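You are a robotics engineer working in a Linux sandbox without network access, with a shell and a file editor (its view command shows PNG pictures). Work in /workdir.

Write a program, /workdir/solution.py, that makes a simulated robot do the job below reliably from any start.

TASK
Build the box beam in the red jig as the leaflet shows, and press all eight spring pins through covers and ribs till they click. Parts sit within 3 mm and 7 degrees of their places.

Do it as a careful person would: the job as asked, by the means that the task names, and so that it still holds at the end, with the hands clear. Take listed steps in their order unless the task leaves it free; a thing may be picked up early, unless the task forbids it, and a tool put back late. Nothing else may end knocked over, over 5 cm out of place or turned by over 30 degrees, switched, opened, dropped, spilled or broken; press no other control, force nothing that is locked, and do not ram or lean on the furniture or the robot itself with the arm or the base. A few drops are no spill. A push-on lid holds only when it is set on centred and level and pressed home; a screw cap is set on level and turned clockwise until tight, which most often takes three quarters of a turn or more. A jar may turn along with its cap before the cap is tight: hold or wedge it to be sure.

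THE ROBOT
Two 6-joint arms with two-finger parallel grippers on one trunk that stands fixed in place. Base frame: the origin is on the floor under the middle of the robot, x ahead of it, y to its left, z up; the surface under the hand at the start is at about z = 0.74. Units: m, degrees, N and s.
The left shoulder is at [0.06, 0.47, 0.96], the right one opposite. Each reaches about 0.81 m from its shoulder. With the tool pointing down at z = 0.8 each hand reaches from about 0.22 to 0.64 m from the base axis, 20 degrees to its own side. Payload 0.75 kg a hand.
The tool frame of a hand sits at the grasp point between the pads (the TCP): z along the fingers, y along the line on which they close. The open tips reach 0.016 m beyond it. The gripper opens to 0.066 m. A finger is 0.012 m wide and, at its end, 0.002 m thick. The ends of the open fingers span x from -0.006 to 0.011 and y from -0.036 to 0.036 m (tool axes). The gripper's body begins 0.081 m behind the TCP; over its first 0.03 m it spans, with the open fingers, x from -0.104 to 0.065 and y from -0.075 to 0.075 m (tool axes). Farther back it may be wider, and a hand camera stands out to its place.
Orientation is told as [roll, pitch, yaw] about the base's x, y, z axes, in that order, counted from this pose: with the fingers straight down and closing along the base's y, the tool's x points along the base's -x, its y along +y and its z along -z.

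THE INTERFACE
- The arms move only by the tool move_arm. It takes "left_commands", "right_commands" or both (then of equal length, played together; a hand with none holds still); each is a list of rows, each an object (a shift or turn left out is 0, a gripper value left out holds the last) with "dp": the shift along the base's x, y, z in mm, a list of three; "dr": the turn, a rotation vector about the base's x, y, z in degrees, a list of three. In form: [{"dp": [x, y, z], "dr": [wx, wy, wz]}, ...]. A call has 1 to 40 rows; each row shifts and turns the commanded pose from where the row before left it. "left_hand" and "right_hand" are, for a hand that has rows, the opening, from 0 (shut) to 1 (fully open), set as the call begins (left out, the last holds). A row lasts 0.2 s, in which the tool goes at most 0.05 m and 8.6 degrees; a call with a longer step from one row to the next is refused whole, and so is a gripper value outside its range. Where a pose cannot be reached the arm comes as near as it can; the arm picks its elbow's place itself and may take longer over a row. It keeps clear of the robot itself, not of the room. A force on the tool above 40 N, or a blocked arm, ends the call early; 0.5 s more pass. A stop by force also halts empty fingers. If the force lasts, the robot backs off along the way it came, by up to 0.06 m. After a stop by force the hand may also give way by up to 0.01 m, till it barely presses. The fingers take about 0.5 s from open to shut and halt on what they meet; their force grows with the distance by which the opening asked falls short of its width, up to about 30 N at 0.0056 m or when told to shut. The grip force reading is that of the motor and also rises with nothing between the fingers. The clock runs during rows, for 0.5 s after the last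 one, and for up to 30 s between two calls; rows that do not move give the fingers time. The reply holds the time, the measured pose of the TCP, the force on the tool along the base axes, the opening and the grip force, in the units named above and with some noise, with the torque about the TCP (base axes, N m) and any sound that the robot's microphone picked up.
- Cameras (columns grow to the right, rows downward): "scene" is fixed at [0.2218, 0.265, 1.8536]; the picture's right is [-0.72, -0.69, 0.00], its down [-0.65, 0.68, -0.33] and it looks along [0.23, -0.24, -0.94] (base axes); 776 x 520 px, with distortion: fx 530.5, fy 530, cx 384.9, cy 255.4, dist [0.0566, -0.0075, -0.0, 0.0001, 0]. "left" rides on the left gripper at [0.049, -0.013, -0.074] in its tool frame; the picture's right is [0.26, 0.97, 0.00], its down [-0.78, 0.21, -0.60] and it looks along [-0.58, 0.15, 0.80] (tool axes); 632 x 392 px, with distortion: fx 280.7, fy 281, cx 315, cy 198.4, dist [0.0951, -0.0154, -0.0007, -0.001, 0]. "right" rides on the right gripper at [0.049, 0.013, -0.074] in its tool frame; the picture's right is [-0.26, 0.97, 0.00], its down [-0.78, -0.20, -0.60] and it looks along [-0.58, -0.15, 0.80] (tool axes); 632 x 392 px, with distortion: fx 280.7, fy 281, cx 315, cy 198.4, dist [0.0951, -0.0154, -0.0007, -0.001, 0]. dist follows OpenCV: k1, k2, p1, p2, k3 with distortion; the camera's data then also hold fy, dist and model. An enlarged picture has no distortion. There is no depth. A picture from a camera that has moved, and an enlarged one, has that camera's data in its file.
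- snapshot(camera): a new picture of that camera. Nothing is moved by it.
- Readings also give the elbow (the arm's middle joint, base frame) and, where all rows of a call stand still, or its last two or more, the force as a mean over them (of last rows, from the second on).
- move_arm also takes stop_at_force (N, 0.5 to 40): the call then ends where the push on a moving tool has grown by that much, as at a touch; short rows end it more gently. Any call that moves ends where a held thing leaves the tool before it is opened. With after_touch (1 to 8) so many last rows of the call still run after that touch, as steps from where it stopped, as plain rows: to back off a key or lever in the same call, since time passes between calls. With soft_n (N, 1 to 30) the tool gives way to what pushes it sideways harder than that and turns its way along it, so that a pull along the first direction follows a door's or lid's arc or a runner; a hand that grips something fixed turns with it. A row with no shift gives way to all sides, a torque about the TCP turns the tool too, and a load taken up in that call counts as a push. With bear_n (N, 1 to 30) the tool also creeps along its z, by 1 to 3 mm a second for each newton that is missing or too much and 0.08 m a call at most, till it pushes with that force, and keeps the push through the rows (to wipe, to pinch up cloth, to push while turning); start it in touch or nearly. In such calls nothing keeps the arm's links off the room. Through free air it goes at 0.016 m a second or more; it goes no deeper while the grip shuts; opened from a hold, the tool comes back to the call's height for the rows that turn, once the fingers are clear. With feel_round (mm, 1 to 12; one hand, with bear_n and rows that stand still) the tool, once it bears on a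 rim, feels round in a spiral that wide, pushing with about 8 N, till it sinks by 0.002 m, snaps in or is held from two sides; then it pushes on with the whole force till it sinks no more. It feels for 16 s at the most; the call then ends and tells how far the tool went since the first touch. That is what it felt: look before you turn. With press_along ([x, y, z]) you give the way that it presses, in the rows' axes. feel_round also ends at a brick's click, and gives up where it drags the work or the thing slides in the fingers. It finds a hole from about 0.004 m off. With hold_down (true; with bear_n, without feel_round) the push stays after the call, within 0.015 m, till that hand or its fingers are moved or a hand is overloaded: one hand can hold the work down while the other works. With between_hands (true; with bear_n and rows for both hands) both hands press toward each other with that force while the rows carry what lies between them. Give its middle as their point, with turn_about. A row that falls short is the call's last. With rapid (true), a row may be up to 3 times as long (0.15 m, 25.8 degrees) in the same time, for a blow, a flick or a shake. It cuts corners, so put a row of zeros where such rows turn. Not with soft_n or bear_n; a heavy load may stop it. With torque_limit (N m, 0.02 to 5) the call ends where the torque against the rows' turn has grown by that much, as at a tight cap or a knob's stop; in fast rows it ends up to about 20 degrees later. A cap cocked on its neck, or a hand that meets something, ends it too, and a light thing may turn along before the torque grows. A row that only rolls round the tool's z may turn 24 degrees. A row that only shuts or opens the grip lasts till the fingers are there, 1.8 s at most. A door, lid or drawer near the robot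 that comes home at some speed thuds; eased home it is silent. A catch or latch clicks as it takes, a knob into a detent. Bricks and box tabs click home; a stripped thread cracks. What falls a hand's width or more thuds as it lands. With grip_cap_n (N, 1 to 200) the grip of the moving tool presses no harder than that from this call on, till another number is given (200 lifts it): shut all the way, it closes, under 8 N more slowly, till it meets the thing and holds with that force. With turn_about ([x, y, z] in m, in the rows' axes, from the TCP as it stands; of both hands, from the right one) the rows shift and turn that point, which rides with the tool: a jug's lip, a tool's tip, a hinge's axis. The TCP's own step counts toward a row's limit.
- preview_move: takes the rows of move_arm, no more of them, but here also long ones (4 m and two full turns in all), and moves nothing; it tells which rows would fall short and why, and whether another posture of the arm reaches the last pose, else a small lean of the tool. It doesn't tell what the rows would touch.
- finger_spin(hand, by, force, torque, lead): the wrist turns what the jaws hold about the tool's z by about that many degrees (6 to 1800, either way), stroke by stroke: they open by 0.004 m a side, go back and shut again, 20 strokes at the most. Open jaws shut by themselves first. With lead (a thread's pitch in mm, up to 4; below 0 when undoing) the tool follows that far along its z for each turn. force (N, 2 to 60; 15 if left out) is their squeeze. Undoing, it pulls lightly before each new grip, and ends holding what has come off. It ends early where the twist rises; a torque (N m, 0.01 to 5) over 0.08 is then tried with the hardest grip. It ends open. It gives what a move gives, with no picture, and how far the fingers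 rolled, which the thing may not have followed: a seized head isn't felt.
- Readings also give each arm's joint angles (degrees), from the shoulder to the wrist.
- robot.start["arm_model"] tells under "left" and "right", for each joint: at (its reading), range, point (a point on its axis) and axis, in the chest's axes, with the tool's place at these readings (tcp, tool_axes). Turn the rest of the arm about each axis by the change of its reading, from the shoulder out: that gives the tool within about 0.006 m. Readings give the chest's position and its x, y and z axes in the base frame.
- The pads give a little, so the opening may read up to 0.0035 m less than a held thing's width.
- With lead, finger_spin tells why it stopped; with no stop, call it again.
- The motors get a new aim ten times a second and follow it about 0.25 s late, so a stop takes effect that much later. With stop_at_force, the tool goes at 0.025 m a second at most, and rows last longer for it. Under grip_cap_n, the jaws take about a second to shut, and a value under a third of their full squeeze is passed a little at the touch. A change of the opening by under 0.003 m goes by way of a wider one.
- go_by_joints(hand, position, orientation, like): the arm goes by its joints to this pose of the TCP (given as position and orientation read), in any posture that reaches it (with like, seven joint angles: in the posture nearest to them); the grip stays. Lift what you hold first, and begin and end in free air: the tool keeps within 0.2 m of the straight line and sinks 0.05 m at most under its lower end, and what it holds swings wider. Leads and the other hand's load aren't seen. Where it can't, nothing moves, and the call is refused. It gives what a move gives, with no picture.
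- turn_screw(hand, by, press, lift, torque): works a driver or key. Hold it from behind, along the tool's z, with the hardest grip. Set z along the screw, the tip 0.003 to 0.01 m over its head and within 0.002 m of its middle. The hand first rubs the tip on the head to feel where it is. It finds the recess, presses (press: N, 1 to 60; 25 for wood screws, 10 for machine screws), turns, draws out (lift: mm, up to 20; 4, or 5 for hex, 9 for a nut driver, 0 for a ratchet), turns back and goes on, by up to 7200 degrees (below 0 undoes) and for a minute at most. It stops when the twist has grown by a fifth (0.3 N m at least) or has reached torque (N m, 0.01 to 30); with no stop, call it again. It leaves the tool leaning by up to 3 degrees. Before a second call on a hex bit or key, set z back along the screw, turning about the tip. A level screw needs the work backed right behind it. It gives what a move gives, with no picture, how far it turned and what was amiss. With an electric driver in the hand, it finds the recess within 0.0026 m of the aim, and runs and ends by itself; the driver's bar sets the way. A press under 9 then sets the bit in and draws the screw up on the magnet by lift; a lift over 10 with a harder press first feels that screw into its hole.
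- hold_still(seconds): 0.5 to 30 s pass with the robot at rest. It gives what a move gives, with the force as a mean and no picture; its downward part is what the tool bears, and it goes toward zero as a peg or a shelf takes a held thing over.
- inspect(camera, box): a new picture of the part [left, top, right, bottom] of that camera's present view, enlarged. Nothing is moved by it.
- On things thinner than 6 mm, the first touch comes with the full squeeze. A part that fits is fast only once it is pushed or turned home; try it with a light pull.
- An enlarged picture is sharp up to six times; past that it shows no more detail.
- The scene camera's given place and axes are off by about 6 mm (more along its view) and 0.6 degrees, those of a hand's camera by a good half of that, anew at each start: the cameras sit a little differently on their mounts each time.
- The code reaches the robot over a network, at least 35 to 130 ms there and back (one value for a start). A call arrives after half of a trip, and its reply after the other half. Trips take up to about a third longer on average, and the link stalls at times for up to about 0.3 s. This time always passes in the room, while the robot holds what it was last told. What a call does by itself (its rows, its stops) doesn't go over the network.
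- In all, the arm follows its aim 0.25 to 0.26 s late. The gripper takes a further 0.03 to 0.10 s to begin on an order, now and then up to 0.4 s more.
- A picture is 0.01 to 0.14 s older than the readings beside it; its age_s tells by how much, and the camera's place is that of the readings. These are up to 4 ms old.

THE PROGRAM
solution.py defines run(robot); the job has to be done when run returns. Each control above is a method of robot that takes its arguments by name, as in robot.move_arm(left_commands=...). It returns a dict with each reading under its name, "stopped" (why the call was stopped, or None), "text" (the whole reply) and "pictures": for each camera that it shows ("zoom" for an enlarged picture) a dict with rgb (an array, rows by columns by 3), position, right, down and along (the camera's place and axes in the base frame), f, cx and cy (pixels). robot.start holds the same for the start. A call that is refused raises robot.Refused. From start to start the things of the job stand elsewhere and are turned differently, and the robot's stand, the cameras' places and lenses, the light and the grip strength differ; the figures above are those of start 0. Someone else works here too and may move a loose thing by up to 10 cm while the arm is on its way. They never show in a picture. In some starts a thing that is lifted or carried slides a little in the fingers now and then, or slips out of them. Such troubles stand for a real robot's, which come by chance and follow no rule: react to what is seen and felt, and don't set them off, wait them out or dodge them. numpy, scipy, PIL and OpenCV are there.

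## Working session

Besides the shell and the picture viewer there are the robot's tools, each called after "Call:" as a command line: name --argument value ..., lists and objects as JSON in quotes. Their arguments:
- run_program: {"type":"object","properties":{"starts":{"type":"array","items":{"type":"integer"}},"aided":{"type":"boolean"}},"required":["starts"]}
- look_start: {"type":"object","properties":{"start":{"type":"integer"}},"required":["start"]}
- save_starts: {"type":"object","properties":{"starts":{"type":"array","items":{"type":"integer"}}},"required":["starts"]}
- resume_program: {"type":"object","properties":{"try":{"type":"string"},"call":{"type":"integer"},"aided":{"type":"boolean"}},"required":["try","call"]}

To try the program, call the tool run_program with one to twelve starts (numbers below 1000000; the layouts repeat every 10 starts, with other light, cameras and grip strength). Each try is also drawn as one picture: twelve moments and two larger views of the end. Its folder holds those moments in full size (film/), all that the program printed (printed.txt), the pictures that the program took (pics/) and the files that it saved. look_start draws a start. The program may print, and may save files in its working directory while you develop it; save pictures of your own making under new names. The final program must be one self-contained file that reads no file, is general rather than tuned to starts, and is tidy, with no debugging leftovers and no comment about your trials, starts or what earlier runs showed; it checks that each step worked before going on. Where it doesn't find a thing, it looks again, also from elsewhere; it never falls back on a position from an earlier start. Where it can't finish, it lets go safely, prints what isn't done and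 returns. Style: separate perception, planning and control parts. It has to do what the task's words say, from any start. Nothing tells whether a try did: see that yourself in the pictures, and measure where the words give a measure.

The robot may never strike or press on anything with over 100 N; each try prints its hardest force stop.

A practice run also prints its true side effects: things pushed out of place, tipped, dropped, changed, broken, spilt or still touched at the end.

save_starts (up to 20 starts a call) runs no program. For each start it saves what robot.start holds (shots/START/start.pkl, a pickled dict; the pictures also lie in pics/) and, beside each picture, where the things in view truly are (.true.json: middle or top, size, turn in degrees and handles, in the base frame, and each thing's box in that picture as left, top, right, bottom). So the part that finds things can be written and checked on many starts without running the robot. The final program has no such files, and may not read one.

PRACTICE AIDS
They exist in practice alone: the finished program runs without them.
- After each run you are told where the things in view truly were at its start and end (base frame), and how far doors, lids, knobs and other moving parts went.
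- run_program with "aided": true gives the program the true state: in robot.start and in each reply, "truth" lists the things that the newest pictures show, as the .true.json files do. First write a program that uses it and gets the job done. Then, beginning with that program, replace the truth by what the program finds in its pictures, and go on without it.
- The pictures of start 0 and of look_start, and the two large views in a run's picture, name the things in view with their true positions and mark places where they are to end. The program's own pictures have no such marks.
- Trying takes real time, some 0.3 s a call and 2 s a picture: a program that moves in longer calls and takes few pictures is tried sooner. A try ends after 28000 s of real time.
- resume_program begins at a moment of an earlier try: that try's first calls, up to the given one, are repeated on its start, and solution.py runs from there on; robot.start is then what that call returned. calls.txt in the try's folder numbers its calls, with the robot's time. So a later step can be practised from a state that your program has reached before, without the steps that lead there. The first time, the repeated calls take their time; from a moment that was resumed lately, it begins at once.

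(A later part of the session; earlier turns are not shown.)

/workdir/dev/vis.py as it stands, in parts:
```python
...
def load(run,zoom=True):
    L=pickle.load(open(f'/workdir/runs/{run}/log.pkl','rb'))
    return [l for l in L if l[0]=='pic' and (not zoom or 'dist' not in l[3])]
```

```bash
cd /workdir && sed -n 330,640p src/e_planning.py
```

```text
    def rank(self):
        return self.cost - 2.5 * self.final

    def still_fits(self, model, kind, at, room):
        """Whether the grasp is about as good with the part in this pose; the opening is picked anew."""
        reach = Reach(model, kind, [self.grasp], [at], room, SPARES, twists=[self.twist])
        reach.check(0, 0)
        self.opening = reach.openings[0, 0]
        return reach.cost[0, 0] < self.taking_cost + 2.5


def direct_move(source, goal):
    """Takes the part to its goal in the grasp in which it is picked up; the goal has the source's grasps."""
    while True:
        twists = source.twists[source.cost.argmin(0)]
        total = source.cost.min(0) + goal.cost.min(0) + source.own + 3 * twists.any(1)
        total[~source.fine | (np.abs(twists[:, 1]) > 20)] = np.inf
        index = total.argmin()
        if not np.isfinite(total[index]):
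            return None
        if source.check_best(index) and goal.check_best(index):
            return Move(total[index], source, index, goal.poses[goal.cost[:, index].argmin()], final=True)


def staged_move(source, put, take, goal, spot_costs, limit):
    """Sets the part down where an arm can take it again in a grasp that suits the goal."""
    while True:
        first, second = source.cost.min(0) + source.own / 2 + put.cost, take.cost + goal.cost.min(0) + goal.own
        total = first.min(1) + second.min(1) + spot_costs
        spot = total.argmin()
        if not total[spot] < limit:
            return None
        one, two = first[spot].argmin(), second[spot].argmin()
        if source.check_best(one) and goal.check_best(two) and put.check(spot, one) and take.check(spot, two):
            return Move(total[spot], source, one, put.poses[spot])


def handed_move(source, give, take, goal, spot_costs, limit):
    """Holds the part out so that the other hand can take it in a grasp that suits the goal.

    From a rough grasp any fine one is a gain, even if it doesn't suit the goal.
    """
    meeting = np.full((len(give.grasps), len(take.grasps)), np.inf)
    for giving, taking in zip(give.cost + spot_costs[:, None], take.cost):
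        meeting = np.minimum(meeting, giving[:, None] + taking)
    meeting[give.tools[0, :, :3, 2] @ take.tools[0, :, :3, 2].T > 0.3] = np.inf
    tried, detour = set(), np.where(source.fine, np.inf, 8)[:, None]
    while True:
        total = meeting + (source.cost.min(0) + source.own / 2)[:, None] + np.minimum(goal.cost.min(0), detour) + goal.own
        one, two = np.unravel_index(total.argmin(), total.shape)
        if not total[one, two] < limit:
            return None
        if not (source.check_best(one) and goal.check_best(two)):
            continue
        spot = (give.cost[:, one] + take.cost[:, two] + spot_costs).argmin()
        opening = min(take.grasps[two].width + 16, FULL_OPENING)
        if (one, two) in tried:
            taking = Reach(take.model, take.kind, [take.grasps[two]], [take.poses[spot]], take.room, (16,))
            taking.openings[0, 0] = opening
            return Move(total[one, two], source, one, give.poses[spot], taker=Move(0, taking, 0, None))
        giver = Room([(hand_shape(min(give.grasps[one].width + 16, FULL_OPENING), give.model.side), give.tools[spot, one])])
        hand, tool = hand_shape(opening, take.model.side), take.tools[spot, two]
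        least = 12
        for by in (0 * Z, -20 * tool[:3, 2], -45 * tool[:3, 2], 20 * give.tools[spot, one, :3, 2], 12 * Z, -12 * Z):
            least = min(least, giver.clearance(hand, shifted(tool, by), 12)) if least > 4 else 0
        meeting[one, two] += ((12 - least) / 6) ** 2 if least > 4 else np.inf
        tried.add((one, two))


def meeting_spots(kind):
    """Poses in which a part can be held out between the arms, and a cost for not being upright."""
    ups = [up for up in itertools.product((0, 1, -1), repeat=3) if any(up)]
    leans = [turn(unit(np.cross(up, Z) + 1e-6 * X) * angle_between(up, Z)) for up in ups]
    spots = [shifted(pose(rotation=about_z(yaw) @ lean) @ pose(-kind.centre), (x, y, 920))
             for lean in leans for yaw in range(0, 360, 30) for x, y in ((340, 0), (400, 50), (400, -50))]
    return spots, np.array([0.7 * (spot[2, 2] < 0.9) + 3 * (kind is not BAFFLE) for spot in spots])


def pressing_move(models, at, room):
    """The best pinch of a standing pin's plunger in which the fingers' lowest corners bear on its collar."""
    collar, grasps, moves = PIN_COLLAR * Z, [], []
    for grasp in fan([(collar, 0)], Y, Z, 7, 0)[2:]:
        corner = min(([x, 0, 16] for x in (-2.5, 7.5)), key=lambda corner: grasp.tool[2, :3] @ corner)
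        tool = shifted(grasp.tool, collar - carry(grasp.tool, corner))
        grasps.append(Grasp(tool, collar, 7, (angle_between(tool[:3, 2], -Z) / 40) ** 2))
    for model in models:
        reach = Reach(model, PIN, grasps, [at @ level_pose((0, 0, 0), yaw) for yaw in range(0, 180, 12)], room, (14, 9), 15 * Z, held=True)
        index, cost = reach.easiest()
        if np.isfinite(cost):
            moves.append(Move(cost, reach, index, at))
            moves[-1].approach = inverse(at) @ reach.tools[reach.cost[:, index].argmin(), index]
    return min(moves, key=Move.rank, default=None)


class Push:
    """A push with shut fingers: the tool's pose at its beginning, its way, and where the part should end.

    It has a cost of its own, and that of getting hold of the part afterwards.
    """

    def __init__(self, own, afterwards, side, approach, way, outcome):
        self.own, self.afterwards = own, afterwards
        self.side, self.approach, self.way, self.outcome = side, approach, way, outcome

    def cost(self):
        return self.own + self.afterwards


def pushed(kind, at, room, contact, way):
    """Where a part goes if a fingertip that touches it at a point goes a level way; None if it would jam.

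    A pin doesn't swing round the fingertip as the others do: it rolls on, in a wide arc round its thinner end.
    """
    inertia = (np.ptp(kind.shape.corners(), axis=0) ** 2).sum() / 16
    contact = carry(inverse(at), contact)
    for step in [way / 6] * 6:
        middle = kind.middle(at)
        lever = (carry(at, contact) - middle) * [1, 1, 0]
        slide = step if kind is PIN else (inertia * step + lever * (lever @ step)) / (inertia + lever @ lever)
        spin = np.cross(at[:3, 2], slide) * Z / 220 if kind is PIN else np.cross(lever, slide) / inertia
        at = pose(middle + slide, turn(np.degrees(spin))) @ shifted(at, -middle)
    asides = [0 * way] + [length * about_z(angle) @ unit(way) for length in (3, 7) for angle in (0, 45, -45, 90, -90)]
    return next((shifted(at, aside) for aside in asides if room.clearance(kind.shape, shifted(at, aside), 1) > -0.5), None)


def pushing_tools(model, contact):
    """Poses of the shut hand in which its fingertips are over a point, and as low as that point."""
    away = contact - model.linkage.shoulder
    rotations = np.array([about_z(np.degrees(np.arctan2(away[1], away[0])) + swing) @ about_y(-tilt) @ POINTING_DOWN @ about_z(roll)
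                          for tilt in (0, 12, 22, 30, 37, 43, 49, 55) for swing in range(-60, 61, 15) if tilt or not swing
                          for roll in range(-150, 151, 30)])
    tips = hand_shape(0, model.side).solids[0][:4] @ rotations.transpose(0, 2, 1)
    return np.array([pose(contact - [*tip.mean(0)[:2], tip[:, 2].min()], rotation) for tip, rotation in zip(tips, rotations)])


def push_start(model, kind, at, room, contact, way):
    """The best pose of the shut hand beside a point of a part from which it can go that way, and its cost."""
    hand, own, tools = hand_shape(0, model.side), Room([(kind.shape, at)]), pushing_tools(model, contact)
    costs = sum(model.strain(model.joints(pose(by) @ tools)) for by in (-8 * unit(way), way, HOVER * Z)) / 3
    costs[(tools[:, 2, :3] @ hand.corners().T).min(1) + tools[:, 2, 3] < TABLE] = np.inf
    choices = [(np.inf, 0, None)]
    for k in [k for k in np.argsort(costs + np.arange(len(tools)) / 400)[:90] if costs[k] < 9]:
        starts = (shifted(tools[k], -back * unit(way)) for back in (4, 6, 9, 13, 18))
        start = next((start for start in starts if all(own.clearance(hand, shifted(start, rise * Z), 2) > 1.2 for rise in (0, 8, 20))), None)
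        if start is None:
            continue
        least, strain = 4, model.strain(model.joints(np.array([shifted(start, by) for by in (-2 * Z, HOVER * Z, way + 4 * unit(way))])))
        for by in (0 * Z, 8 * Z, 20 * Z, way / 2, way, way + 8 * Z):
            least = min(least, room.clearance(hand, shifted(start, by), 4)) if least > 0.5 else 0
        if least > 0.5 and np.isfinite(strain).all():
            choices.append((strain.mean() / 2 + (4 - least) ** 2 / 4, k, start))
            if least > 3 or len(choices) > 8:
                break
    cost, _, start = min(choices)
    return cost, start


def pushing_points(kind, at):
    """Points round a part's foot, each with a direction in which it can be pushed there."""
    corners, points = carry(at, kind.shape.corners()), []
    if kind is PIN:
        along, middle = unit(at[:3, 2] * [1, 1, 0]), np.r_[kind.middle(at)[:2], corners[:, 2].min()]
        return ([(middle + 2 * along - 6 * across, across) for across in (np.cross(Z, along), np.cross(along, Z))]
                + [(middle - PIN_LENGTH / 2 * end, about_z(swing) @ end) for end in (along, -along) for swing in (0, 22, -22)])
    outline = np.insert(cv2.convexHull(corners[:, :2].astype(np.float32))[:, 0], 2, corners[:, 2].min(), axis=1)
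    for a, b in zip(outline, np.roll(outline, -1, 0)):
        for point in np.linspace(a, b, int(np.linalg.norm(b - a) / 10) + 3)[1:-1]:
            if all(np.linalg.norm(point - other) > 0.12 * np.ptp(outline, axis=0).max() for other, _ in points):
                points.append((point, unit(np.cross(Z, b - a))))
    return [(point, about_z(swing) @ inward) for point, inward in points for swing in (0, 25, -25)]


def push_options(models, kind, at, room, table_edge):
    """For each point and direction the push of the best length, as (point, way, outcome); the most promising first."""
    options = []
    for contact, direction in pushing_points(kind, at):
        outcomes = []
        for length in (12, 22, 35, 55):
            outcome = pushed(kind, at, room, contact, length * direction)
            if outcome is None or abs(gap(at, outcome)[5]) > 65 or kind.middle(outcome)[0] < table_edge + 40:
                break
            sources = takings(models, kind, outcome, room, twisted=False)
            ease = min(min((source.cost + source.own).min() for source in sources), HOPELESS)
            outcomes.append((ease - room.clearance(kind.shape, outcome, 20) / 4 + length / 30, length, outcome))
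        options += [(score, contact, length * direction, outcome) for score, length, outcome in sorted(outcomes)[:1]]
    return [option[1:] for option in sorted(options, key=lambda option: option[0])]


def freeing_push(models, kind, at, room, table_edge, tried=0, further=1):
    """A push after which, or after further ones, a part can be taken well. After some have been tried, others are chosen."""
    pushes, tall = [], np.ptp(carry(at, kind.shape.corners())[:, 2]) > 10
    for contact, way, outcome in push_options(models, kind, at, room, table_edge):
        for model, height in itertools.product(models, (1.5, 5, 8)[:1 + 2 * tall]):
            cost, start = push_start(model, kind, at, room, contact + height * Z, way)
            if start is not None:
                ends = (pushed(kind, at, room, contact, share * way) for share in (0.75, 1.2))
                taking = np.mean([HOPELESS if end is None else min(taking_cost(models, kind, end, room, HOPELESS), HOPELESS) for end in ends])
                pushes.append(Push(cost + height / 10, taking, model.side, inverse(at) @ start, way + 4 * unit(way), outcome))
                break
        if len(pushes) >= 8 + tried or sum(push.cost() < 3 for push in pushes) > tried:
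            break
    pushes.sort(key=Push.cost)
    for push in pushes[:4] if pushes and further and pushes[0].cost() > 8 else []:
        following = freeing_push(models, kind, push.outcome, room, table_edge, 0, further - 1)
        push.afterwards = min(push.afterwards, following.cost() + 1 if following else np.inf)
    return sorted(pushes, key=Push.cost)[tried % len(pushes)] if pushes else None


def free_table(room, nearest):
    """Places on the near part of the table, from that x on, and how far each lies from the things round it."""
    places = np.array([(x, y) for x in np.arange(nearest, 520, 22) for y in range(-396, 397, 22)])
    free = np.full(len(places), 200.0)
    for shape, _, _, corners in room.things:
        if shape is not PLATFORM:
            outline = cv2.convexHull(corners[:, :2].astype(np.float32))
            free = np.minimum(free, [-cv2.pointPolygonTest(outline, tuple(place), True) for place in places])
    return places, free


def table_spots(kind, room, table_edge):
    """Poses in which a part can be set down on free table, and a cost for being near other things."""
    radius = np.linalg.norm(carry(kind.rests[0], kind.shape.corners())[:, :2], axis=1).max()
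    places, free = free_table(room, table_edge + radius + 15)
    costs = (np.maximum(radius + 45 - free, 0) / 30) ** 2 + (places[:, 0] < table_edge + radius + 30) * 0.2
    chosen = []
    for k in np.argsort(costs + np.abs(places[:, 1]) / 300):
        if free[k] > 0.7 * radius + 12 and all(np.linalg.norm(places[k] - places[j]) > 30 for j in chosen):
            chosen.append(k)
    spots = [(level_pose((*places[k], TABLE), yaw) @ kind.rests[0], costs[k], free[k] > radius + 10)
             for k in chosen[:36] for yaw in range(0, 360 // len(kind.twins), 18)]
    spots = [(at, cost) for at, cost, roomy in spots if roomy or room.clearance(kind.shape, at, 10) >= 10]
    return [at for at, _ in spots], np.array([cost for _, cost in spots])


def dropping_tool(model, room, table_edge):
    """The hand pointing down, with its fingertips just over the freest part of the table that it reaches with ease."""
    places, free = free_table(room, table_edge + 60)
    tools = np.array([pose((*place, TABLE + 17), POINTING_DOWN) for place in places])
    strain = model.strain(model.joints(pose(50 * Z) @ tools))
    return tools[np.argmin(strain - np.minimum(free, places[:, 0] - table_edge - 30).clip(None, 90) / 10)]


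def stands_in_hole(at, home):
    return np.linalg.norm((at - home)[:2, 3]) < 3 and at[2, 3] - home[2, 3] < 11 and angle_between(at[:3, 2], Z) < 12


class Goal:
    """A part's place in the beam: the poses that fill it, and how far above them the part first meets the rest."""

    def __init__(self, kind, in_channel, rise):
        self.kind, self.in_channel, self.rise = kind, in_channel, rise

    def filled(self, channel):
        return self.kind.shape, channel @ self.in_channel

    def poses(self, channel):
        turns = [level_pose((0, 0, 0), yaw) for yaw in range(0, 360, 12)] if self.kind is PIN else self.kind.twins
        return [channel @ self.in_channel @ twin for twin in turns]


class Planner:
    """Finds the first carry of the cheapest way that takes a part to its goal.

    If other goals come first, the part is laid ready for the time when their parts are in the room too.
    """

    def __init__(self, models, goal, earlier_goals, channel, shapes, table_edge):
        self.models, self.goal, self.kind, self.table_edge = models, goal, goal.kind, table_edge
        self.room, self.later_room = Room(shapes), Room(shapes + [other.filled(channel) for other in earlier_goals])
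        self.poses, self.due = goal.poses(channel), not earlier_goals
        self.ends = [self.end(model, GRASPS[self.kind]) for model in models]

    def end(self, model, grasps, held=False):
        """The grasps at the goal. A cover is rolled toward the far wall there, which takes more reach."""
        lift = (self.goal.rise + 12) * Z + 18 * X * (self.kind is COVER)
        return Reach(model, self.kind, grasps, self.poses, self.later_room, (4,), lift, held=held)

    def from_table(self, at, failures):
        sources = takings(self.models, self.kind, at, self.room, failures)
        moves = [direct_move(source, self.end(source.model, source.grasps)) for source in sources * self.due]
        return self.best(sources, list(filter(None, moves)))

    def from_hand(self, model, grasp):
        source = Reach(model, self.kind, [grasp], self.poses[:1], self.room, (4,), held=True)
        source.cost[:], source.openings[0, 0] = 0, None
        move = self.due and direct_move(source, self.end(model, [grasp], held=True))
        return move if move and move.cost < 8 else self.best([source], [move] if move else [])

    def best(self, sources, moves):
        """The best of these moves, and of those that lead to the goal by way of the table or of the other hand."""
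        def limit():
            return min([move.rank() for move in moves], default=60)

        sources = [source for source in sources if np.isfinite(source.easiest()[1])]
        if sources and self.kind is not BAFFLE and limit() > 0.3:
            poses, costs = table_spots(self.kind, self.later_room, self.table_edge)
            takes = [(Reach(end.model, self.kind, end.grasps, poses, self.later_room, (20,)), end)
                     for end in self.ends if poses and np.isfinite(end.cost).any()]
            for source in sources * bool(takes):
                put = Reach(source.model, self.kind, source.grasps, poses, self.room, (20,), held=source.held)
                for take, end in takes:
                    moves += filter(None, [staged_move(source, put, take, end, costs, limit())])
        if self.kind in (RIB, BAFFLE, COVER) and limit() > (0.3 if self.kind is BAFFLE else 6):
            poses, costs = meeting_spots(self.kind)
            for source, end in itertools.product(sources, self.ends):
                if end.model is not source.model:
                    give, take = (Reach(reach.model, self.kind, reach.grasps, poses, Room([]), (20,), 0 * Z) for reach in (source, end))
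                    moves += filter(None, [handed_move(source, give, take, end, costs, limit())])
        return min(moves, key=Move.rank, default=None)
```

```bash
cd /workdir && cat src/f_arm.py; sed -n 1,40p src/a_geometry.py
```

```text
# ======================================================================================
# CONTROL: the arms
# ======================================================================================


class Slack:
    """How far each joint trails its aim: a sag by gravity, and a play by friction. Learnt on the way."""

    def __init__(self):
        sag_per_load = [0, -0.217, -0.25, -0.4, -0.45, 0]
        play = [0.16, 0.35, 0.25, 0.12, 0.22, 0.12]
        play_per_load = [0, 0.095, 0.06, 0, 0, 0]
        self.terms = np.column_stack([sag_per_load, play, play_per_load, np.zeros(6), np.zeros(6)])
        self.doubts = np.array([np.diag([b, 0.15, d, 0.2, 0.05]) ** 2
                                for b, d in zip([0, .04, .08, .3, .3, 0], [0, .03, .05, .1, .1, 0])])

    @staticmethod
    def _features(load, sense):
        return np.column_stack([load, sense, sense * np.abs(load), np.ones(6), sense])

    def lag(self, load, sense):
        return (self.terms * self._features(load, sense)).sum(1)

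    def forget(self, distance):
        """Far from where they were learnt, the local terms count for less."""
        self.doubts[:, 3, 3] += min(distance / 200, 1) * 0.15 ** 2 + 0.01 ** 2
        self.doubts[:, 4, 4] += min(distance / 200, 1) * 0.05 ** 2 + 0.01 ** 2

    def learn(self, load, sense, lag, slid, noise):
        """A joint that slid shows its lag; one that stuck shows only that the lag is no smaller."""
        features = self._features(load, sense)
        surprise = lag - self.lag(load, sense)
        for joint in np.flatnonzero(slid | (surprise * sense > 0)):
            lever = self.doubts[joint] @ features[joint]
            gain = lever / (lever @ features[joint] + noise ** 2)
            self.terms[joint] += gain * surprise[joint]
            self.doubts[joint] -= np.outer(gain, lever)


class Setback(Exception):
    """A step did not work out; the message says what was seen or felt."""


class Arm:
    """Moves one arm to true poses, making up for its errors, its sag and its play."""

    def __init__(self, robot, side):
        self.robot, self.side = robot, side
        self.model, self.slack = ArmModel(robot.start, side), Slack()
        self.linkage = self.model.linkage
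        self.take(robot.start)
        self.command, self.aim, self.astray = self.read, self.q, True
        self.opening, self.load, self.parked, self.sounds = FULL_OPENING, None, False, []

    @property
    def tool(self):
        return self.model.tool(self.q)

    @property
    def width(self):
        return 1000 * float(self.reading("grip_width"))

    def holds_something(self):
        return self.width > EMPTY_WIDTH

    def reading(self, name):
        return np.array(self.reply[f"{self.side}_{name}"], float)

    @property
    def payload(self):
        return self.load.kind.weight if self.load else 0.0

    def loads(self, q):
        return self.linkage.loads(q, self.payload)

    def call(self, control, **arguments):
        """Calls one of the robot's controls, and notes what was heard."""
        try:
            reply = getattr(self.robot, control)(**arguments)
        except self.robot.Refused as refusal:
            self.command, self.aim, self.astray = self.read, self.q, True
            raise Setback(f"{control} was refused: {refusal}") from refusal
        self.sounds += re.findall(r"\w+", " ".join(re.findall(r"heard:(.*)", reply["text"])))
        return reply

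    def take(self, reply):
        self.reply, self.read = reply, read_pose(reply, self.side)
        self.q = self.linkage.blend(self.reading("joint angles")[USED_JOINTS], self.read)

    def look(self, box=None):
        """A picture of the hand's camera, placed by the arm's model, in which the fingers count as a screen."""
        reply = self.call("snapshot", camera=self.side) if box is None else self.call("inspect", camera=self.side, box=box)
        picture = reply["pictures"][self.side if box is None else "zoom"]
        self.read = told_camera(picture) @ self.model.told_fingers
        self.q = self.linkage.blend(self.q, self.read)
        view = View(picture, self.model.camera(self.q))
        view.screens = [(fingers_shape(self.width), self.tool)]
        return view

    def anchor(self):
        """Gives the robot an absolute command near the present pose, so that the commanded pose is known."""
        wanted = self.linkage.tool(self.q + self.slack.lag(self.loads(self.q), np.zeros(6)))
        place = wanted[:3, 3].round()
        angles = Rotation.from_matrix(wanted[:3, :3] @ POINTING_DOWN).as_euler("xyz", degrees=True).round()
        self.take(self.call("go_by_joints", hand=self.side, position=(place / 1000).tolist(), orientation=angles.tolist(),
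                            like=np.insert(self.q, 2, 0).round(1).tolist()))
        self.command = pose(place, Rotation.from_euler("xyz", angles, degrees=True).as_matrix() @ POINTING_DOWN)
        self.aim, self.astray = self.linkage.solve(self.command), False

    def send(self, commands, opening=None, **options):
        """Sends the commanded pose through these poses. The robot rounds each row's shift to tenths."""
        rows = []
        for command in commands:
            whole = gap(self.command, command)
            parts = int(max(np.linalg.norm(whole[:3]) / 48, np.linalg.norm(whole[3:]) / 8.3)) + 1
            for _ in range(parts):
                rows.append(np.r_[(whole[:3] / parts).round(1), (whole[3:] / parts).round(2)])
                self.command = nudged(self.command, rows[-1])
        if opening is not None and opening != self.opening:
            self.opening, options[f"{self.side}_hand"] = opening, min(opening / FULL_OPENING, 1.0)
        self.aim, self.parked, before = self.linkage.solve(self.command), False, self.read
        for first in range(0, len(rows), 40):
            listed = [{"dp": row[:3].tolist(), "dr": row[3:].tolist()} for row in rows[first:first + 40]]
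            self.take(self.call("move_arm", **{f"{self.side}_commands": listed}, **options))
            trouble = self.reply["stopped"] or ("out of reach" if "out of reach" in self.reply["text"] else None)
            if trouble:
                self.command, self.aim, self.astray = self.read, self.q, True
                raise Setback(f"the {self.side} arm's move ended early: {trouble}")
        self.slack.forget(np.linalg.norm(gap(before, self.read) * [1, 1, 1, 3, 3, 3]))

    def grip(self, opening, force=200):
        self.send([self.command], opening, grip_cap_n=force)

    def hold(self, thing, in_hand, grasp):
        self.load, thing.state, thing.in_hand, thing.grasp, thing.sighted = thing, "held", in_hand, grasp, False

    def carried(self, opening=None):
        """The hand and its load, each a (shape, pose in the tool's frame)."""
        hand = [(hand_shape(max(self.width, opening or 0) // 4 * 4 + 4, self.side), np.eye(4))]
        return hand + [(self.load.kind.shape, self.load.in_hand)] if self.load else hand

    def travel(self, goal, room, opening=None):
        """Goes over the things to a tool pose."""
        if self.astray:
            self.anchor()
        self.sweep(plan_path(self.model, self.q, goal, self.carried(opening), room), opening=opening)

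    def glide(self, *tools, **options):
        """Goes through tool poses along straight lines."""
        if np.linalg.norm(gap(tools[-1], self.model.tool(self.model.joints(tools[-1])))) > 3:
            raise Setback(f"the {self.side} arm doesn't reach there")
        legs = zip((self.tool,) + tools, tools)
        self.sweep([q for start, end in legs for q in straight(self.model, start, end, self.q)], **options)

    def miss(self, goal, point):
        """The way from a point of the tool to where it would be in the goal pose."""
        return carry(goal, point) - carry(self.tool, point)

    def height(self, goal, point):
        return -self.miss(goal, point)[2]

    def step_to(self, goal, point, height, free=True):
        """A fine step down, which takes a point of the tool to a height over its place in the goal pose.

        It draws the tool in only so far that the shoulder, whose play is wide, needn't turn back.
        """
        shift = self.miss(goal, point) + height * Z
        shift[:2] *= 0.8 * (np.linalg.norm(shift[:2]) > 0.3)
        turn_per_shift = np.linalg.inv(self.linkage.jacobian(self.q))[1, :3]
        outward = unit(turn_per_shift * [1, 1, 0])
        self.nudge(shift + outward * np.clip(-(turn_per_shift @ shift) / (turn_per_shift @ outward), 0, max(-shift @ outward, 0)), free)

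    def lower(self, goal, point, heights, leeway, complaint):
        """Goes down by way of some heights over the goal pose, and complains if the tool stays behind at a second try."""
        for height in heights:
            for _ in range(2):
                self.step_to(goal, point, height, free=False)
                if self.height(goal, point) < height + leeway:
                    break
            else:
                raise Setback(f"{complaint}, {self.height(goal, point):.0f} mm short")

    def line_up(self, goal, point, height, within):
        """Comes down till a point of the tool is at a height over its place in the goal pose, and in line with it."""
        for _ in range(4):
            self.glide(shifted(goal, (height + 18) * Z), shifted(goal, (height + 9) * Z))
            self.step_to(goal, point, height + 4)
            self.step_to(goal, point, height)
            if np.linalg.norm(self.miss(goal, point)[:2]) < within:
                break

    def press(self, force):
        """Pushes down with about this force (N), by aims that give each joint its share of it."""
        sinking = np.linalg.solve(self.linkage.jacobian(self.q), np.r_[-Z, 0, 0, 0])
        sense = np.clip(sinking / 0.04, -1, 1) * (force > 0)
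        aim = self.q + self.slack.lag(self.linkage.loads(self.q, self.payload - force), sense)
        self.send([self.linkage.tool(step) for step in np.linspace(self.aim, aim, 4)[1:]])

    def park(self, room):
        """Swings the arm out to its side, clear of the work and of the scene camera's view."""
        if not self.parked:
            outward = 1 if self.side == "left" else -1
            self.travel(pose(self.linkage.shoulder + (70, 250 * outward, 60), about_z(75 * outward) @ POINTING_DOWN), room)
            self.parked = True

    def sweep(self, path, free=True, **options):
        """Takes the joints through the path's angles, to within a millimetre or two at the tool."""
        begin = passed = self.q
        aims, sense = [self.aim], np.zeros(6)
        for q in self.model.spare_shoulder(self.q, path, self.payload):
            moving = np.abs(q - passed) > 0.03
            turned = moving & (np.sign(q - passed) != sense)
            sense, begin = np.where(turned, np.sign(q - passed), sense), np.where(turned, passed, begin)
            if turned.any():
                aims.append(np.where(moving, passed + self.slack.lag(self.loads(passed), sense), aims[-1]))
            aims.append(np.where(moving, q + self.slack.lag(self.loads(q), sense), aims[-1]))
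            passed = np.where(moving, q, passed)
        self.send([self.linkage.tool(aim) for aim in paced(np.clip(aims, *self.linkage.limits.T))], **options)
        if free:
            self.slack.learn(self.loads(self.q), sense, self.aim - self.q, (self.q - begin) * sense > 0.2, 0.2)

    def nudge(self, shift, free=True, **options):
        """Shifts the tool finely. The command isn't turned, since small turns make the wrist jitter."""
        shift = self.linkage.tool(self.model.joints(shifted(self.tool, shift)))[:3, 3] - self.linkage.tool(self.q)[:3, 3]
        length = np.linalg.norm(shift)
        parts = [1 - rest / length for rest in (22, 12, 6, 2.2) if rest < length - 1.5] + [1]
        q, aim, command, commands, sense = self.q, self.aim, self.command, [], np.zeros(6)
        begin, start = self.q, self.linkage.tool(self.q)[:3, 3]
        for part in parts:
            load = self.loads(q)
            upper = np.maximum(self.slack.lag(load, np.ones(6)), aim - q)
            lower = np.minimum(self.slack.lag(load, -np.ones(6)), aim - q)
            moves, steers = self.linkage.jacobian(q)[:3], np.linalg.inv(self.linkage.jacobian(aim))[:, :3]
            wanted = start + part * shift - self.linkage.tool(q)[:3, 3]
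            step = wanted.copy()
            for _ in range(40):
                lag = aim + steers @ step - q
                step += 0.6 * (wanted - moves @ (lag - np.clip(lag, lower, upper)))
                step = wanted + np.clip(step - wanted, [-5, -5, -22], [5, 5, 22])
            if part == 1 and np.linalg.norm(step) < 2:
                commands.append(shifted(command, step + 2.2 * Z))
            command = shifted(command, step)
            commands.append(command)
            aim = self.linkage.solve(command)
            slid = aim - q - np.clip(aim - q, lower, upper)
            turned = (np.abs(slid) > 0.01) & (np.sign(slid) != sense)
            sense, begin = np.where(turned, np.sign(slid), sense), np.where(turned, q, begin)
            q = q + slid
        self.send(commands, **options)
        if free:
            sense = np.where(np.abs(self.q - begin) > 0.1, np.sign(self.q - begin), sense)
            self.slack.learn(self.loads(self.q), sense, self.aim - self.q, (self.q - begin) * sense > 0.1, 0.06)
"""Builds the box beam in the red jig: channel, ribs, baffles, covers and spring pins.

Lengths are millimetres and angles degrees unless a name says otherwise. A pose is a 4 x 4 matrix.
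The file has four parts: geometry, perception, planning and control; the job itself comes last.
"""
import functools
import itertools
import re

import cv2
import numpy as np
from scipy.spatial import ConvexHull
from scipy.spatial.transform import Rotation

cv2.setNumThreads(1)

# ======================================================================================
# GEOMETRY: poses and the shapes of the things
# ======================================================================================

X, Y, Z = np.eye(3)
TABLE = 740.0
POINTING_DOWN = np.diag([-1.0, 1.0, -1.0])


def unit(v):
    return np.asarray(v, float) / max(np.linalg.norm(v), 1e-12)


def turn(vector):
    """Rotation matrix of a rotation vector in degrees."""
    return cv2.Rodrigues(np.radians(np.asarray(vector, float)))[0]


def turn_of(rotation):
    return Rotation.from_matrix(rotation[:3, :3]).as_rotvec(degrees=True)


def pose(place=(0, 0, 0), rotation=None):
    out = np.eye(4)
```

```bash
cd /workdir && (which black yapf autopep8 pyflakes flake8 ruff; python3 -c "import black" ; python3 -c "import pycodestyle") 2>&1 | tail -3; awk 'length>120{print FILENAME":"FNR": "$0}' src/*.py | sed 's#src/##' | cut -c1-175; grep -n "def calibrate" -A22 src/g_cell.py | grep -n "camera, view" ; python3 - <<'E'
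import json,glob,pickle
for k in range(10):
    fs=glob.glob('/workdir/shots/%d/**/*scene*.true.json'%k,recursive=True)
    if not fs: continue
    t=json.load(open(fs[0])); t=t if isinstance(t,list) else t.get('things',t)
    j=[x for x in t if 'jig' in x['name']]
    s=pickle.load(open('/workdir/shots/%d/start.pkl'%k,'rb'))
    print(k,[x.get('centre') or x.get('top') for x in j], s.get('chest position'))
E
```

```text
  File "<string>", line 1, in <module>
    import pycodestyle
ModuleNotFoundError: No module named 'pycodestyle'
b_shapes.py:58:     shape.prism(mirrored([(5.5, 15), (5.5, 0), (24.5, 0), (24.5, 2), (7.5, 2), (7.5, 17)]), 0, -62.5, 62.5, convex=False)
b_shapes.py:100:         tip = np.array([(7.5, half, 16), (7.5, half + 1.5, 16), (-2.5, half + 1.5, 16), (-2.5, half, 16)]) * [1, side, 1]
b_shapes.py:157:         return any(angle_between(at[2, :3], rest[2, :3]) < 4 and abs(self.middle(at)[2] - self.middle(rest)[2] - TABLE) < 2.5
b_shapes.py:162:         return np.linalg.norm(self.middle(one) - self.middle(other)) < 9 and abs(np.sin(np.radians(gap(one, other)[5]))) < 0.2
b_shapes.py:166:         return np.linalg.norm(self.middle(one) - self.middle(other)) < 0.8 * np.ptp(self.shape.corners(), axis=0).min() + 1
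b_shapes.py:180: FULL_RACK = Kind("full rack", joined([(RACK.shape, np.eye(4))] + [(BAFFLE.shape, slot) for slot in RACK_SLOTS]), "plain", 1)
c1_fitting.py:117:         keep = np.flatnonzero(view.shows(view.project(world)) & ((world - view.camera[:3, 3]) @ view.camera[:3, 2] > 20))
c1_fitting.py:128:         across, along = (np.abs(way @ pixels.T - (way * pixels).sum(1)[:, None]) for way in (normal, normal[:, ::-1] * [1, -1]))
c1_fitting.py:171:         """Whether a thing of that kind is there. It takes less to believe that if the thing is where it was expected."""
c1_fitting.py:182:     """Covariance of a nudge from standard deviations along and about some axes. The lever leads from pivot to origin."""
c1_fitting.py:288:     return next(fit for fit in fits if fit.merit > top.merit - (0.09 if fit.shows(kind) and not fit.differs_from(top) else 0.04))
c2_survey.py:45:     ground = cv2.resize(cv2.medianBlur(cv2.resize((value * 80).clip(0, 255).astype(np.uint8), None, fx=0.06, fy=0.06), 21),
c2_survey.py:95:     return (ground_under(corners, [(shape, there) for shape, there in things if shape is not RACK.shape]) - corners[:, 2]).max()
c2_survey.py:102:     middle, heading, slopes = carry(at, 25 * Z), unit(at[:3, 2] * [1, 1, 0]), np.radians(np.arange(-30, 31, 1.5))[:, None]
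c2_survey.py:135:     """The patch of the mask whose size is most like the thing's: its pixels, middle and radius (mm); None if all are small."""
c2_survey.py:143:     return labels == blob, centres[blob], min(stats[blob, 2:4].max() * np.linalg.norm(middle - view.camera[:3, 3]) / view.f / 2, 150)
c2_survey.py:163:     """The fit of a thing that rests about as in this pose. From afar, a pin or a rib may have been seen the wrong way round."""
c2_survey.py:177:     fits = [fit_shape([view.round_about(kind.shape, guess, 60)], kind.shape, shifted(guess, share * rise * sight), spread, screens)
d_kinematics.py:69:         q = np.degrees(np.stack([self.sense * bearing, lean, bend, self.sense * np.arctan2(across[..., 2], under[..., 2]),
d_kinematics.py:119:         """The path, bent outward wherever an overloaded shoulder would have to rise: there the elbow does the lifting."""
e_planning.py:91:     """Joint angles that lead to the goal: straight if it is near, else over the things. Carried: the (shape, pose) on the tool."""
e_planning.py:134:     rotation = about_z(np.degrees(np.arctan2(away[1], away[0])) + swing) @ about_y(-tilt) @ POINTING_DOWN @ about_z(roll)
e_planning.py:143:     for distance, tilt, swing, roll in itertools.product(distances, range(0, 76, 15), range(-40, 41, 20), (-150, 150, 0)):
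e_planning.py:223:        for grasp in rough([((0, 1.5 * side, PIN_LENGTH / 2), 1.5)], Z, -X, PIN_LENGTH, 5.4, side * np.array(TILTS[1::2]))],
e_planning.py:229:     PIN: [(skew, roll) for roll in both_ways(14, 26, 36) for skew in both_ways(12, 24, 36, 48, 58) if abs(skew) < 30 or not roll],
e_planning.py:256:             lowest = (self.tools[..., 2, :3] @ hand_shape(width, model.side).corners().T).min(-1) + self.tools[..., 2, 3]
e_planning.py:265:         own, tool, choices = Room([(self.kind.shape, self.poses[place])] * (not self.held)), self.tools[place, index], []
e_planning.py:275:                 shutting = (self.room.clearance(*hand_on_table(part, side, tool), 1) for part in np.arange(opening - 8, width, -8))
e_planning.py:320:     """One carry of a part: who takes it and how, and where it goes: to its goal, onto the table, or to the other hand."""
e_planning.py:328:         self.opening, self.destination, self.final, self.taker = source.openings[place, index], destination, final, taker
e_planning.py:378:         total = meeting + (source.cost.min(0) + source.own / 2)[:, None] + np.minimum(goal.cost.min(0), detour) + goal.own
e_planning.py:390:         giver = Room([(hand_shape(min(give.grasps[one].width + 16, FULL_OPENING), give.model.side), give.tools[spot, one])])
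e_planning.py:416:         reach = Reach(model, PIN, grasps, [at @ level_pose((0, 0, 0), yaw) for yaw in range(0, 180, 12)], room, (14, 9), 15 * Z, held=True)
e_planning.py:452:     return next((shifted(at, aside) for aside in asides if room.clearance(kind.shape, shifted(at, aside), 1) > -0.5), None)
e_planning.py:458:     rotations = np.array([about_z(np.degrees(np.arctan2(away[1], away[0])) + swing) @ about_y(-tilt) @ POINTING_DOWN @ about_z(roll)
e_planning.py:459:                           for tilt in (0, 12, 22, 30, 37, 43, 49, 55) for swing in range(-60, 61, 15) if tilt or not swing
e_planning.py:462:     return np.array([pose(contact - [*tip.mean(0)[:2], tip[:, 2].min()], rotation) for tip, rotation in zip(tips, rotations)])
e_planning.py:473:         start = next((start for start in starts if all(own.clearance(hand, shifted(start, rise * Z), 2) > 1.2 for rise in (0, 8, 20))), None)
e_planning.py:476:         least, strain = 4, model.strain(model.joints(np.array([shifted(start, by) for by in (-2 * Z, HOVER * Z, way + 4 * unit(way))])))
e_planning.py:493:                 + [(middle - PIN_LENGTH / 2 * end, about_z(swing) @ end) for end in (along, -along) for swing in (0, 22, -22)])
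e_planning.py:519:     """A push after which, or after further ones, a part can be taken well. After some have been tried, others are chosen."""
e_planning.py:526:                 taking = np.mean([HOPELESS if end is None else min(taking_cost(models, kind, end, room, HOPELESS), HOPELESS) for end in ends])
e_planning.py:527:                 pushes.append(Push(cost + height / 10, taking, model.side, inverse(at) @ start, way + 4 * unit(way), outcome))
e_planning.py:636:                     give, take = (Reach(reach.model, self.kind, reach.grasps, poses, Room([]), (20,), 0 * Z) for reach in (source, end))
f_arm.py:93:         reply = self.call("snapshot", camera=self.side) if box is None else self.call("inspect", camera=self.side, box=box)
f_arm.py:106:         self.take(self.call("go_by_joints", hand=self.side, position=(place / 1000).tolist(), orientation=angles.tolist(),
f_arm.py:172:         self.nudge(shift + outward * np.clip(-(turn_per_shift @ shift) / (turn_per_shift @ outward), 0, max(-shift @ outward, 0)), free)
f_arm.py:175:         """Goes down by way of some heights over the goal pose, and complains if the tool stays behind at a second try."""
f_arm.py:204:             self.travel(pose(self.linkage.shoulder + (70, 250 * outward, 60), about_z(75 * outward) @ POINTING_DOWN), room)
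f_arm.py:225:         shift = self.linkage.tool(self.model.joints(shifted(self.tool, shift)))[:3, 3] - self.linkage.tool(self.q)[:3, 3]
g_cell.py:8: SEARCHED = [np.array([x, side * y, TABLE]) for side in (-1, 1) for x, y in ((400, 110), (650, 110), (720, 350), (560, 520), (400, 350))]
g_cell.py:50:         return [thing for thing in self.things if kind in (None, thing.kind) and thing.state in (states or (thing.state,))]
g_cell.py:79:         """A hand's picture of a place from about that many degrees above the table, and from a new side if it can be."""
g_cell.py:83:             return ((90 - angle_between(sight, -Z) - slope) / 20) ** 2 + sum(max(4 - angle_between(sight, s) / 10, 0) for s in sights)
g_cell.py:108:         screens = [(thing.kind.shape, thing.at) for thing in self.of(None, "held", "loose", "perched") + self.of(PIN, "set")]
g_cell.py:132:             inner = np.where(corner > 0, corner + 8, -1), np.where(corner + size < self.scene.size - 1, corner + size - 8, 1e4)
g_cell.py:152:                 fit = fit_shape([view], JIG.shape, calibration.jig(), calibration.expected_doubt(arm.model, arm.q), tries=10)
g_cell.py:167:         for view in itertools.chain([top], (from_above(view, place, 300) for view, place in self.close_views(SEARCHED))):
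g_cell.py:195:         """The pixels of a kind's colour that no known thing takes up. Things may lie on the jig, and pins on anything."""
g_cell.py:196:         others = self.of(LEAFLET) + self.of(PIN) if kind is PIN else [thing for thing in self.things if thing.kind is not JIG]
g_cell.py:223:                     taken = [at for other, at in refuted if other is kind] + [thing.at for thing in self.of(kind) if thing.lies()]
g_cell.py:224:                     if lost and fit.merit > (0.38 if kind is PIN else 0.52) and not any(kind.overlap(fit.at, at) for at in taken):
g_cell.py:230:         """Tries poses other than its rests for a thing: near its last one, and where its colour is left over round a place."""
g_cell.py:233:         guesses = kind.flips(thing.at) + colour_guesses(top, colour_masks(top)[kind.colour] & ~covered(top, others), kind)
h_skills.py:11:                               ((2.2, (0, 180, 60, 240, 120, 300)), (3.8, (30, 210, 90, 270, 150, 330))) for angle in angles]
h_skills.py:21:         """Brings a hand near a part that lies about, and takes a close look. Gives the arm and how far the part was off."""
h_skills.py:37:         """Brings the fingers down beside a part of some width. If the table would stop one, they close in on the way."""
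h_skills.py:49:         if np.linalg.norm(surprise[3:]) > 30 or not move.still_fits(arm.model, thing.kind, thing.at, self.bench.room(thing)):
h_skills.py:114:             room.clearance(hand_shape(opening, arm.side), shifted(arm.tool, rise * Z), 2) > 1.5 for rise in (0, 10, 24))]
h_skills.py:166:             fit = fit_shape([taker.look()], thing.kind.shape, thing.at, doubt(3, 1), [(fingers_shape(giver.width), giver.tool)])
h_skills.py:198:         slip, sight = thing.slip_doubt(holder.tool, 4, 8, 1.0), np.r_[unit(thing.at[:3, 3] - close.camera[:3, 3]), 0, 0, 0]
h_skills.py:223:         {COVER: self.slip_in, PIN: self.plug_in}.get(thing.kind, self.lower_in)(arm, goal, place @ inverse(destination) @ aim, aim)
h_skills.py:234:         arm.line_up(place @ inverse(thing.in_hand), thing.in_hand[:3, 3], goal.rise + 3, 3.0 if thing.kind is CHANNEL else 1.0)
h_skills.py:285:         """Bears down on a pin ever harder, till it snaps or a point of the tool has passed its place in the home pose."""
h_skills.py:304:         home, point = bench.seen_place(arm.look(), destination) @ move.approach, carry(inverse(move.approach), move.grasp.point)
h_skills.py:324:             fit = likeliest_fit(views, kind, destination, [doubt(0.6, 0.8), doubt(3, 5), doubt(8, 15)], bench.shapes(thing))
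i_job.py:53:         return cost > HARD_TAKING or cost > EASY_TAKING and taking_cost(self.models, thing.kind, thing.at, bench.room(thing), cost) < cost - 2
i_job.py:56:         """Picks up the easiest of these parts; if that is hard or has failed, it is pushed free. False if neither can be done."""
i_job.py:62:             push = (cost > EASY_TAKING if thing.state == "loose" and thing.pushes < 3 else np.isinf(cost)) and freeing_push(
12:147-                camera, view.camera, view.screens = view.camera, np.eye(4), []
16:151-                view.camera, view.screens = arm.model.camera(arm.q), [(fingers_shape(arm.width), arm.tool)]
0 [] [-0.0, -0.0001, 0.9602]
1 [] [-0.0003, 0.0, 0.9601]
2 [] [0.0001, -0.0002, 0.9599]
3 [] [0.0001, -0.0002, 0.96]
4 [] [-0.0001, 0.0002, 0.9601]
5 [] [-0.0002, 0.0, 0.96]
6 [] [0.0001, 0.0001, 0.9601]
7 [] [0.0001, -0.0, 0.9599]
8 [] [0.0001, -0.0, 0.96]
9 [] [-0.0001, 0.0002, 0.96]
```

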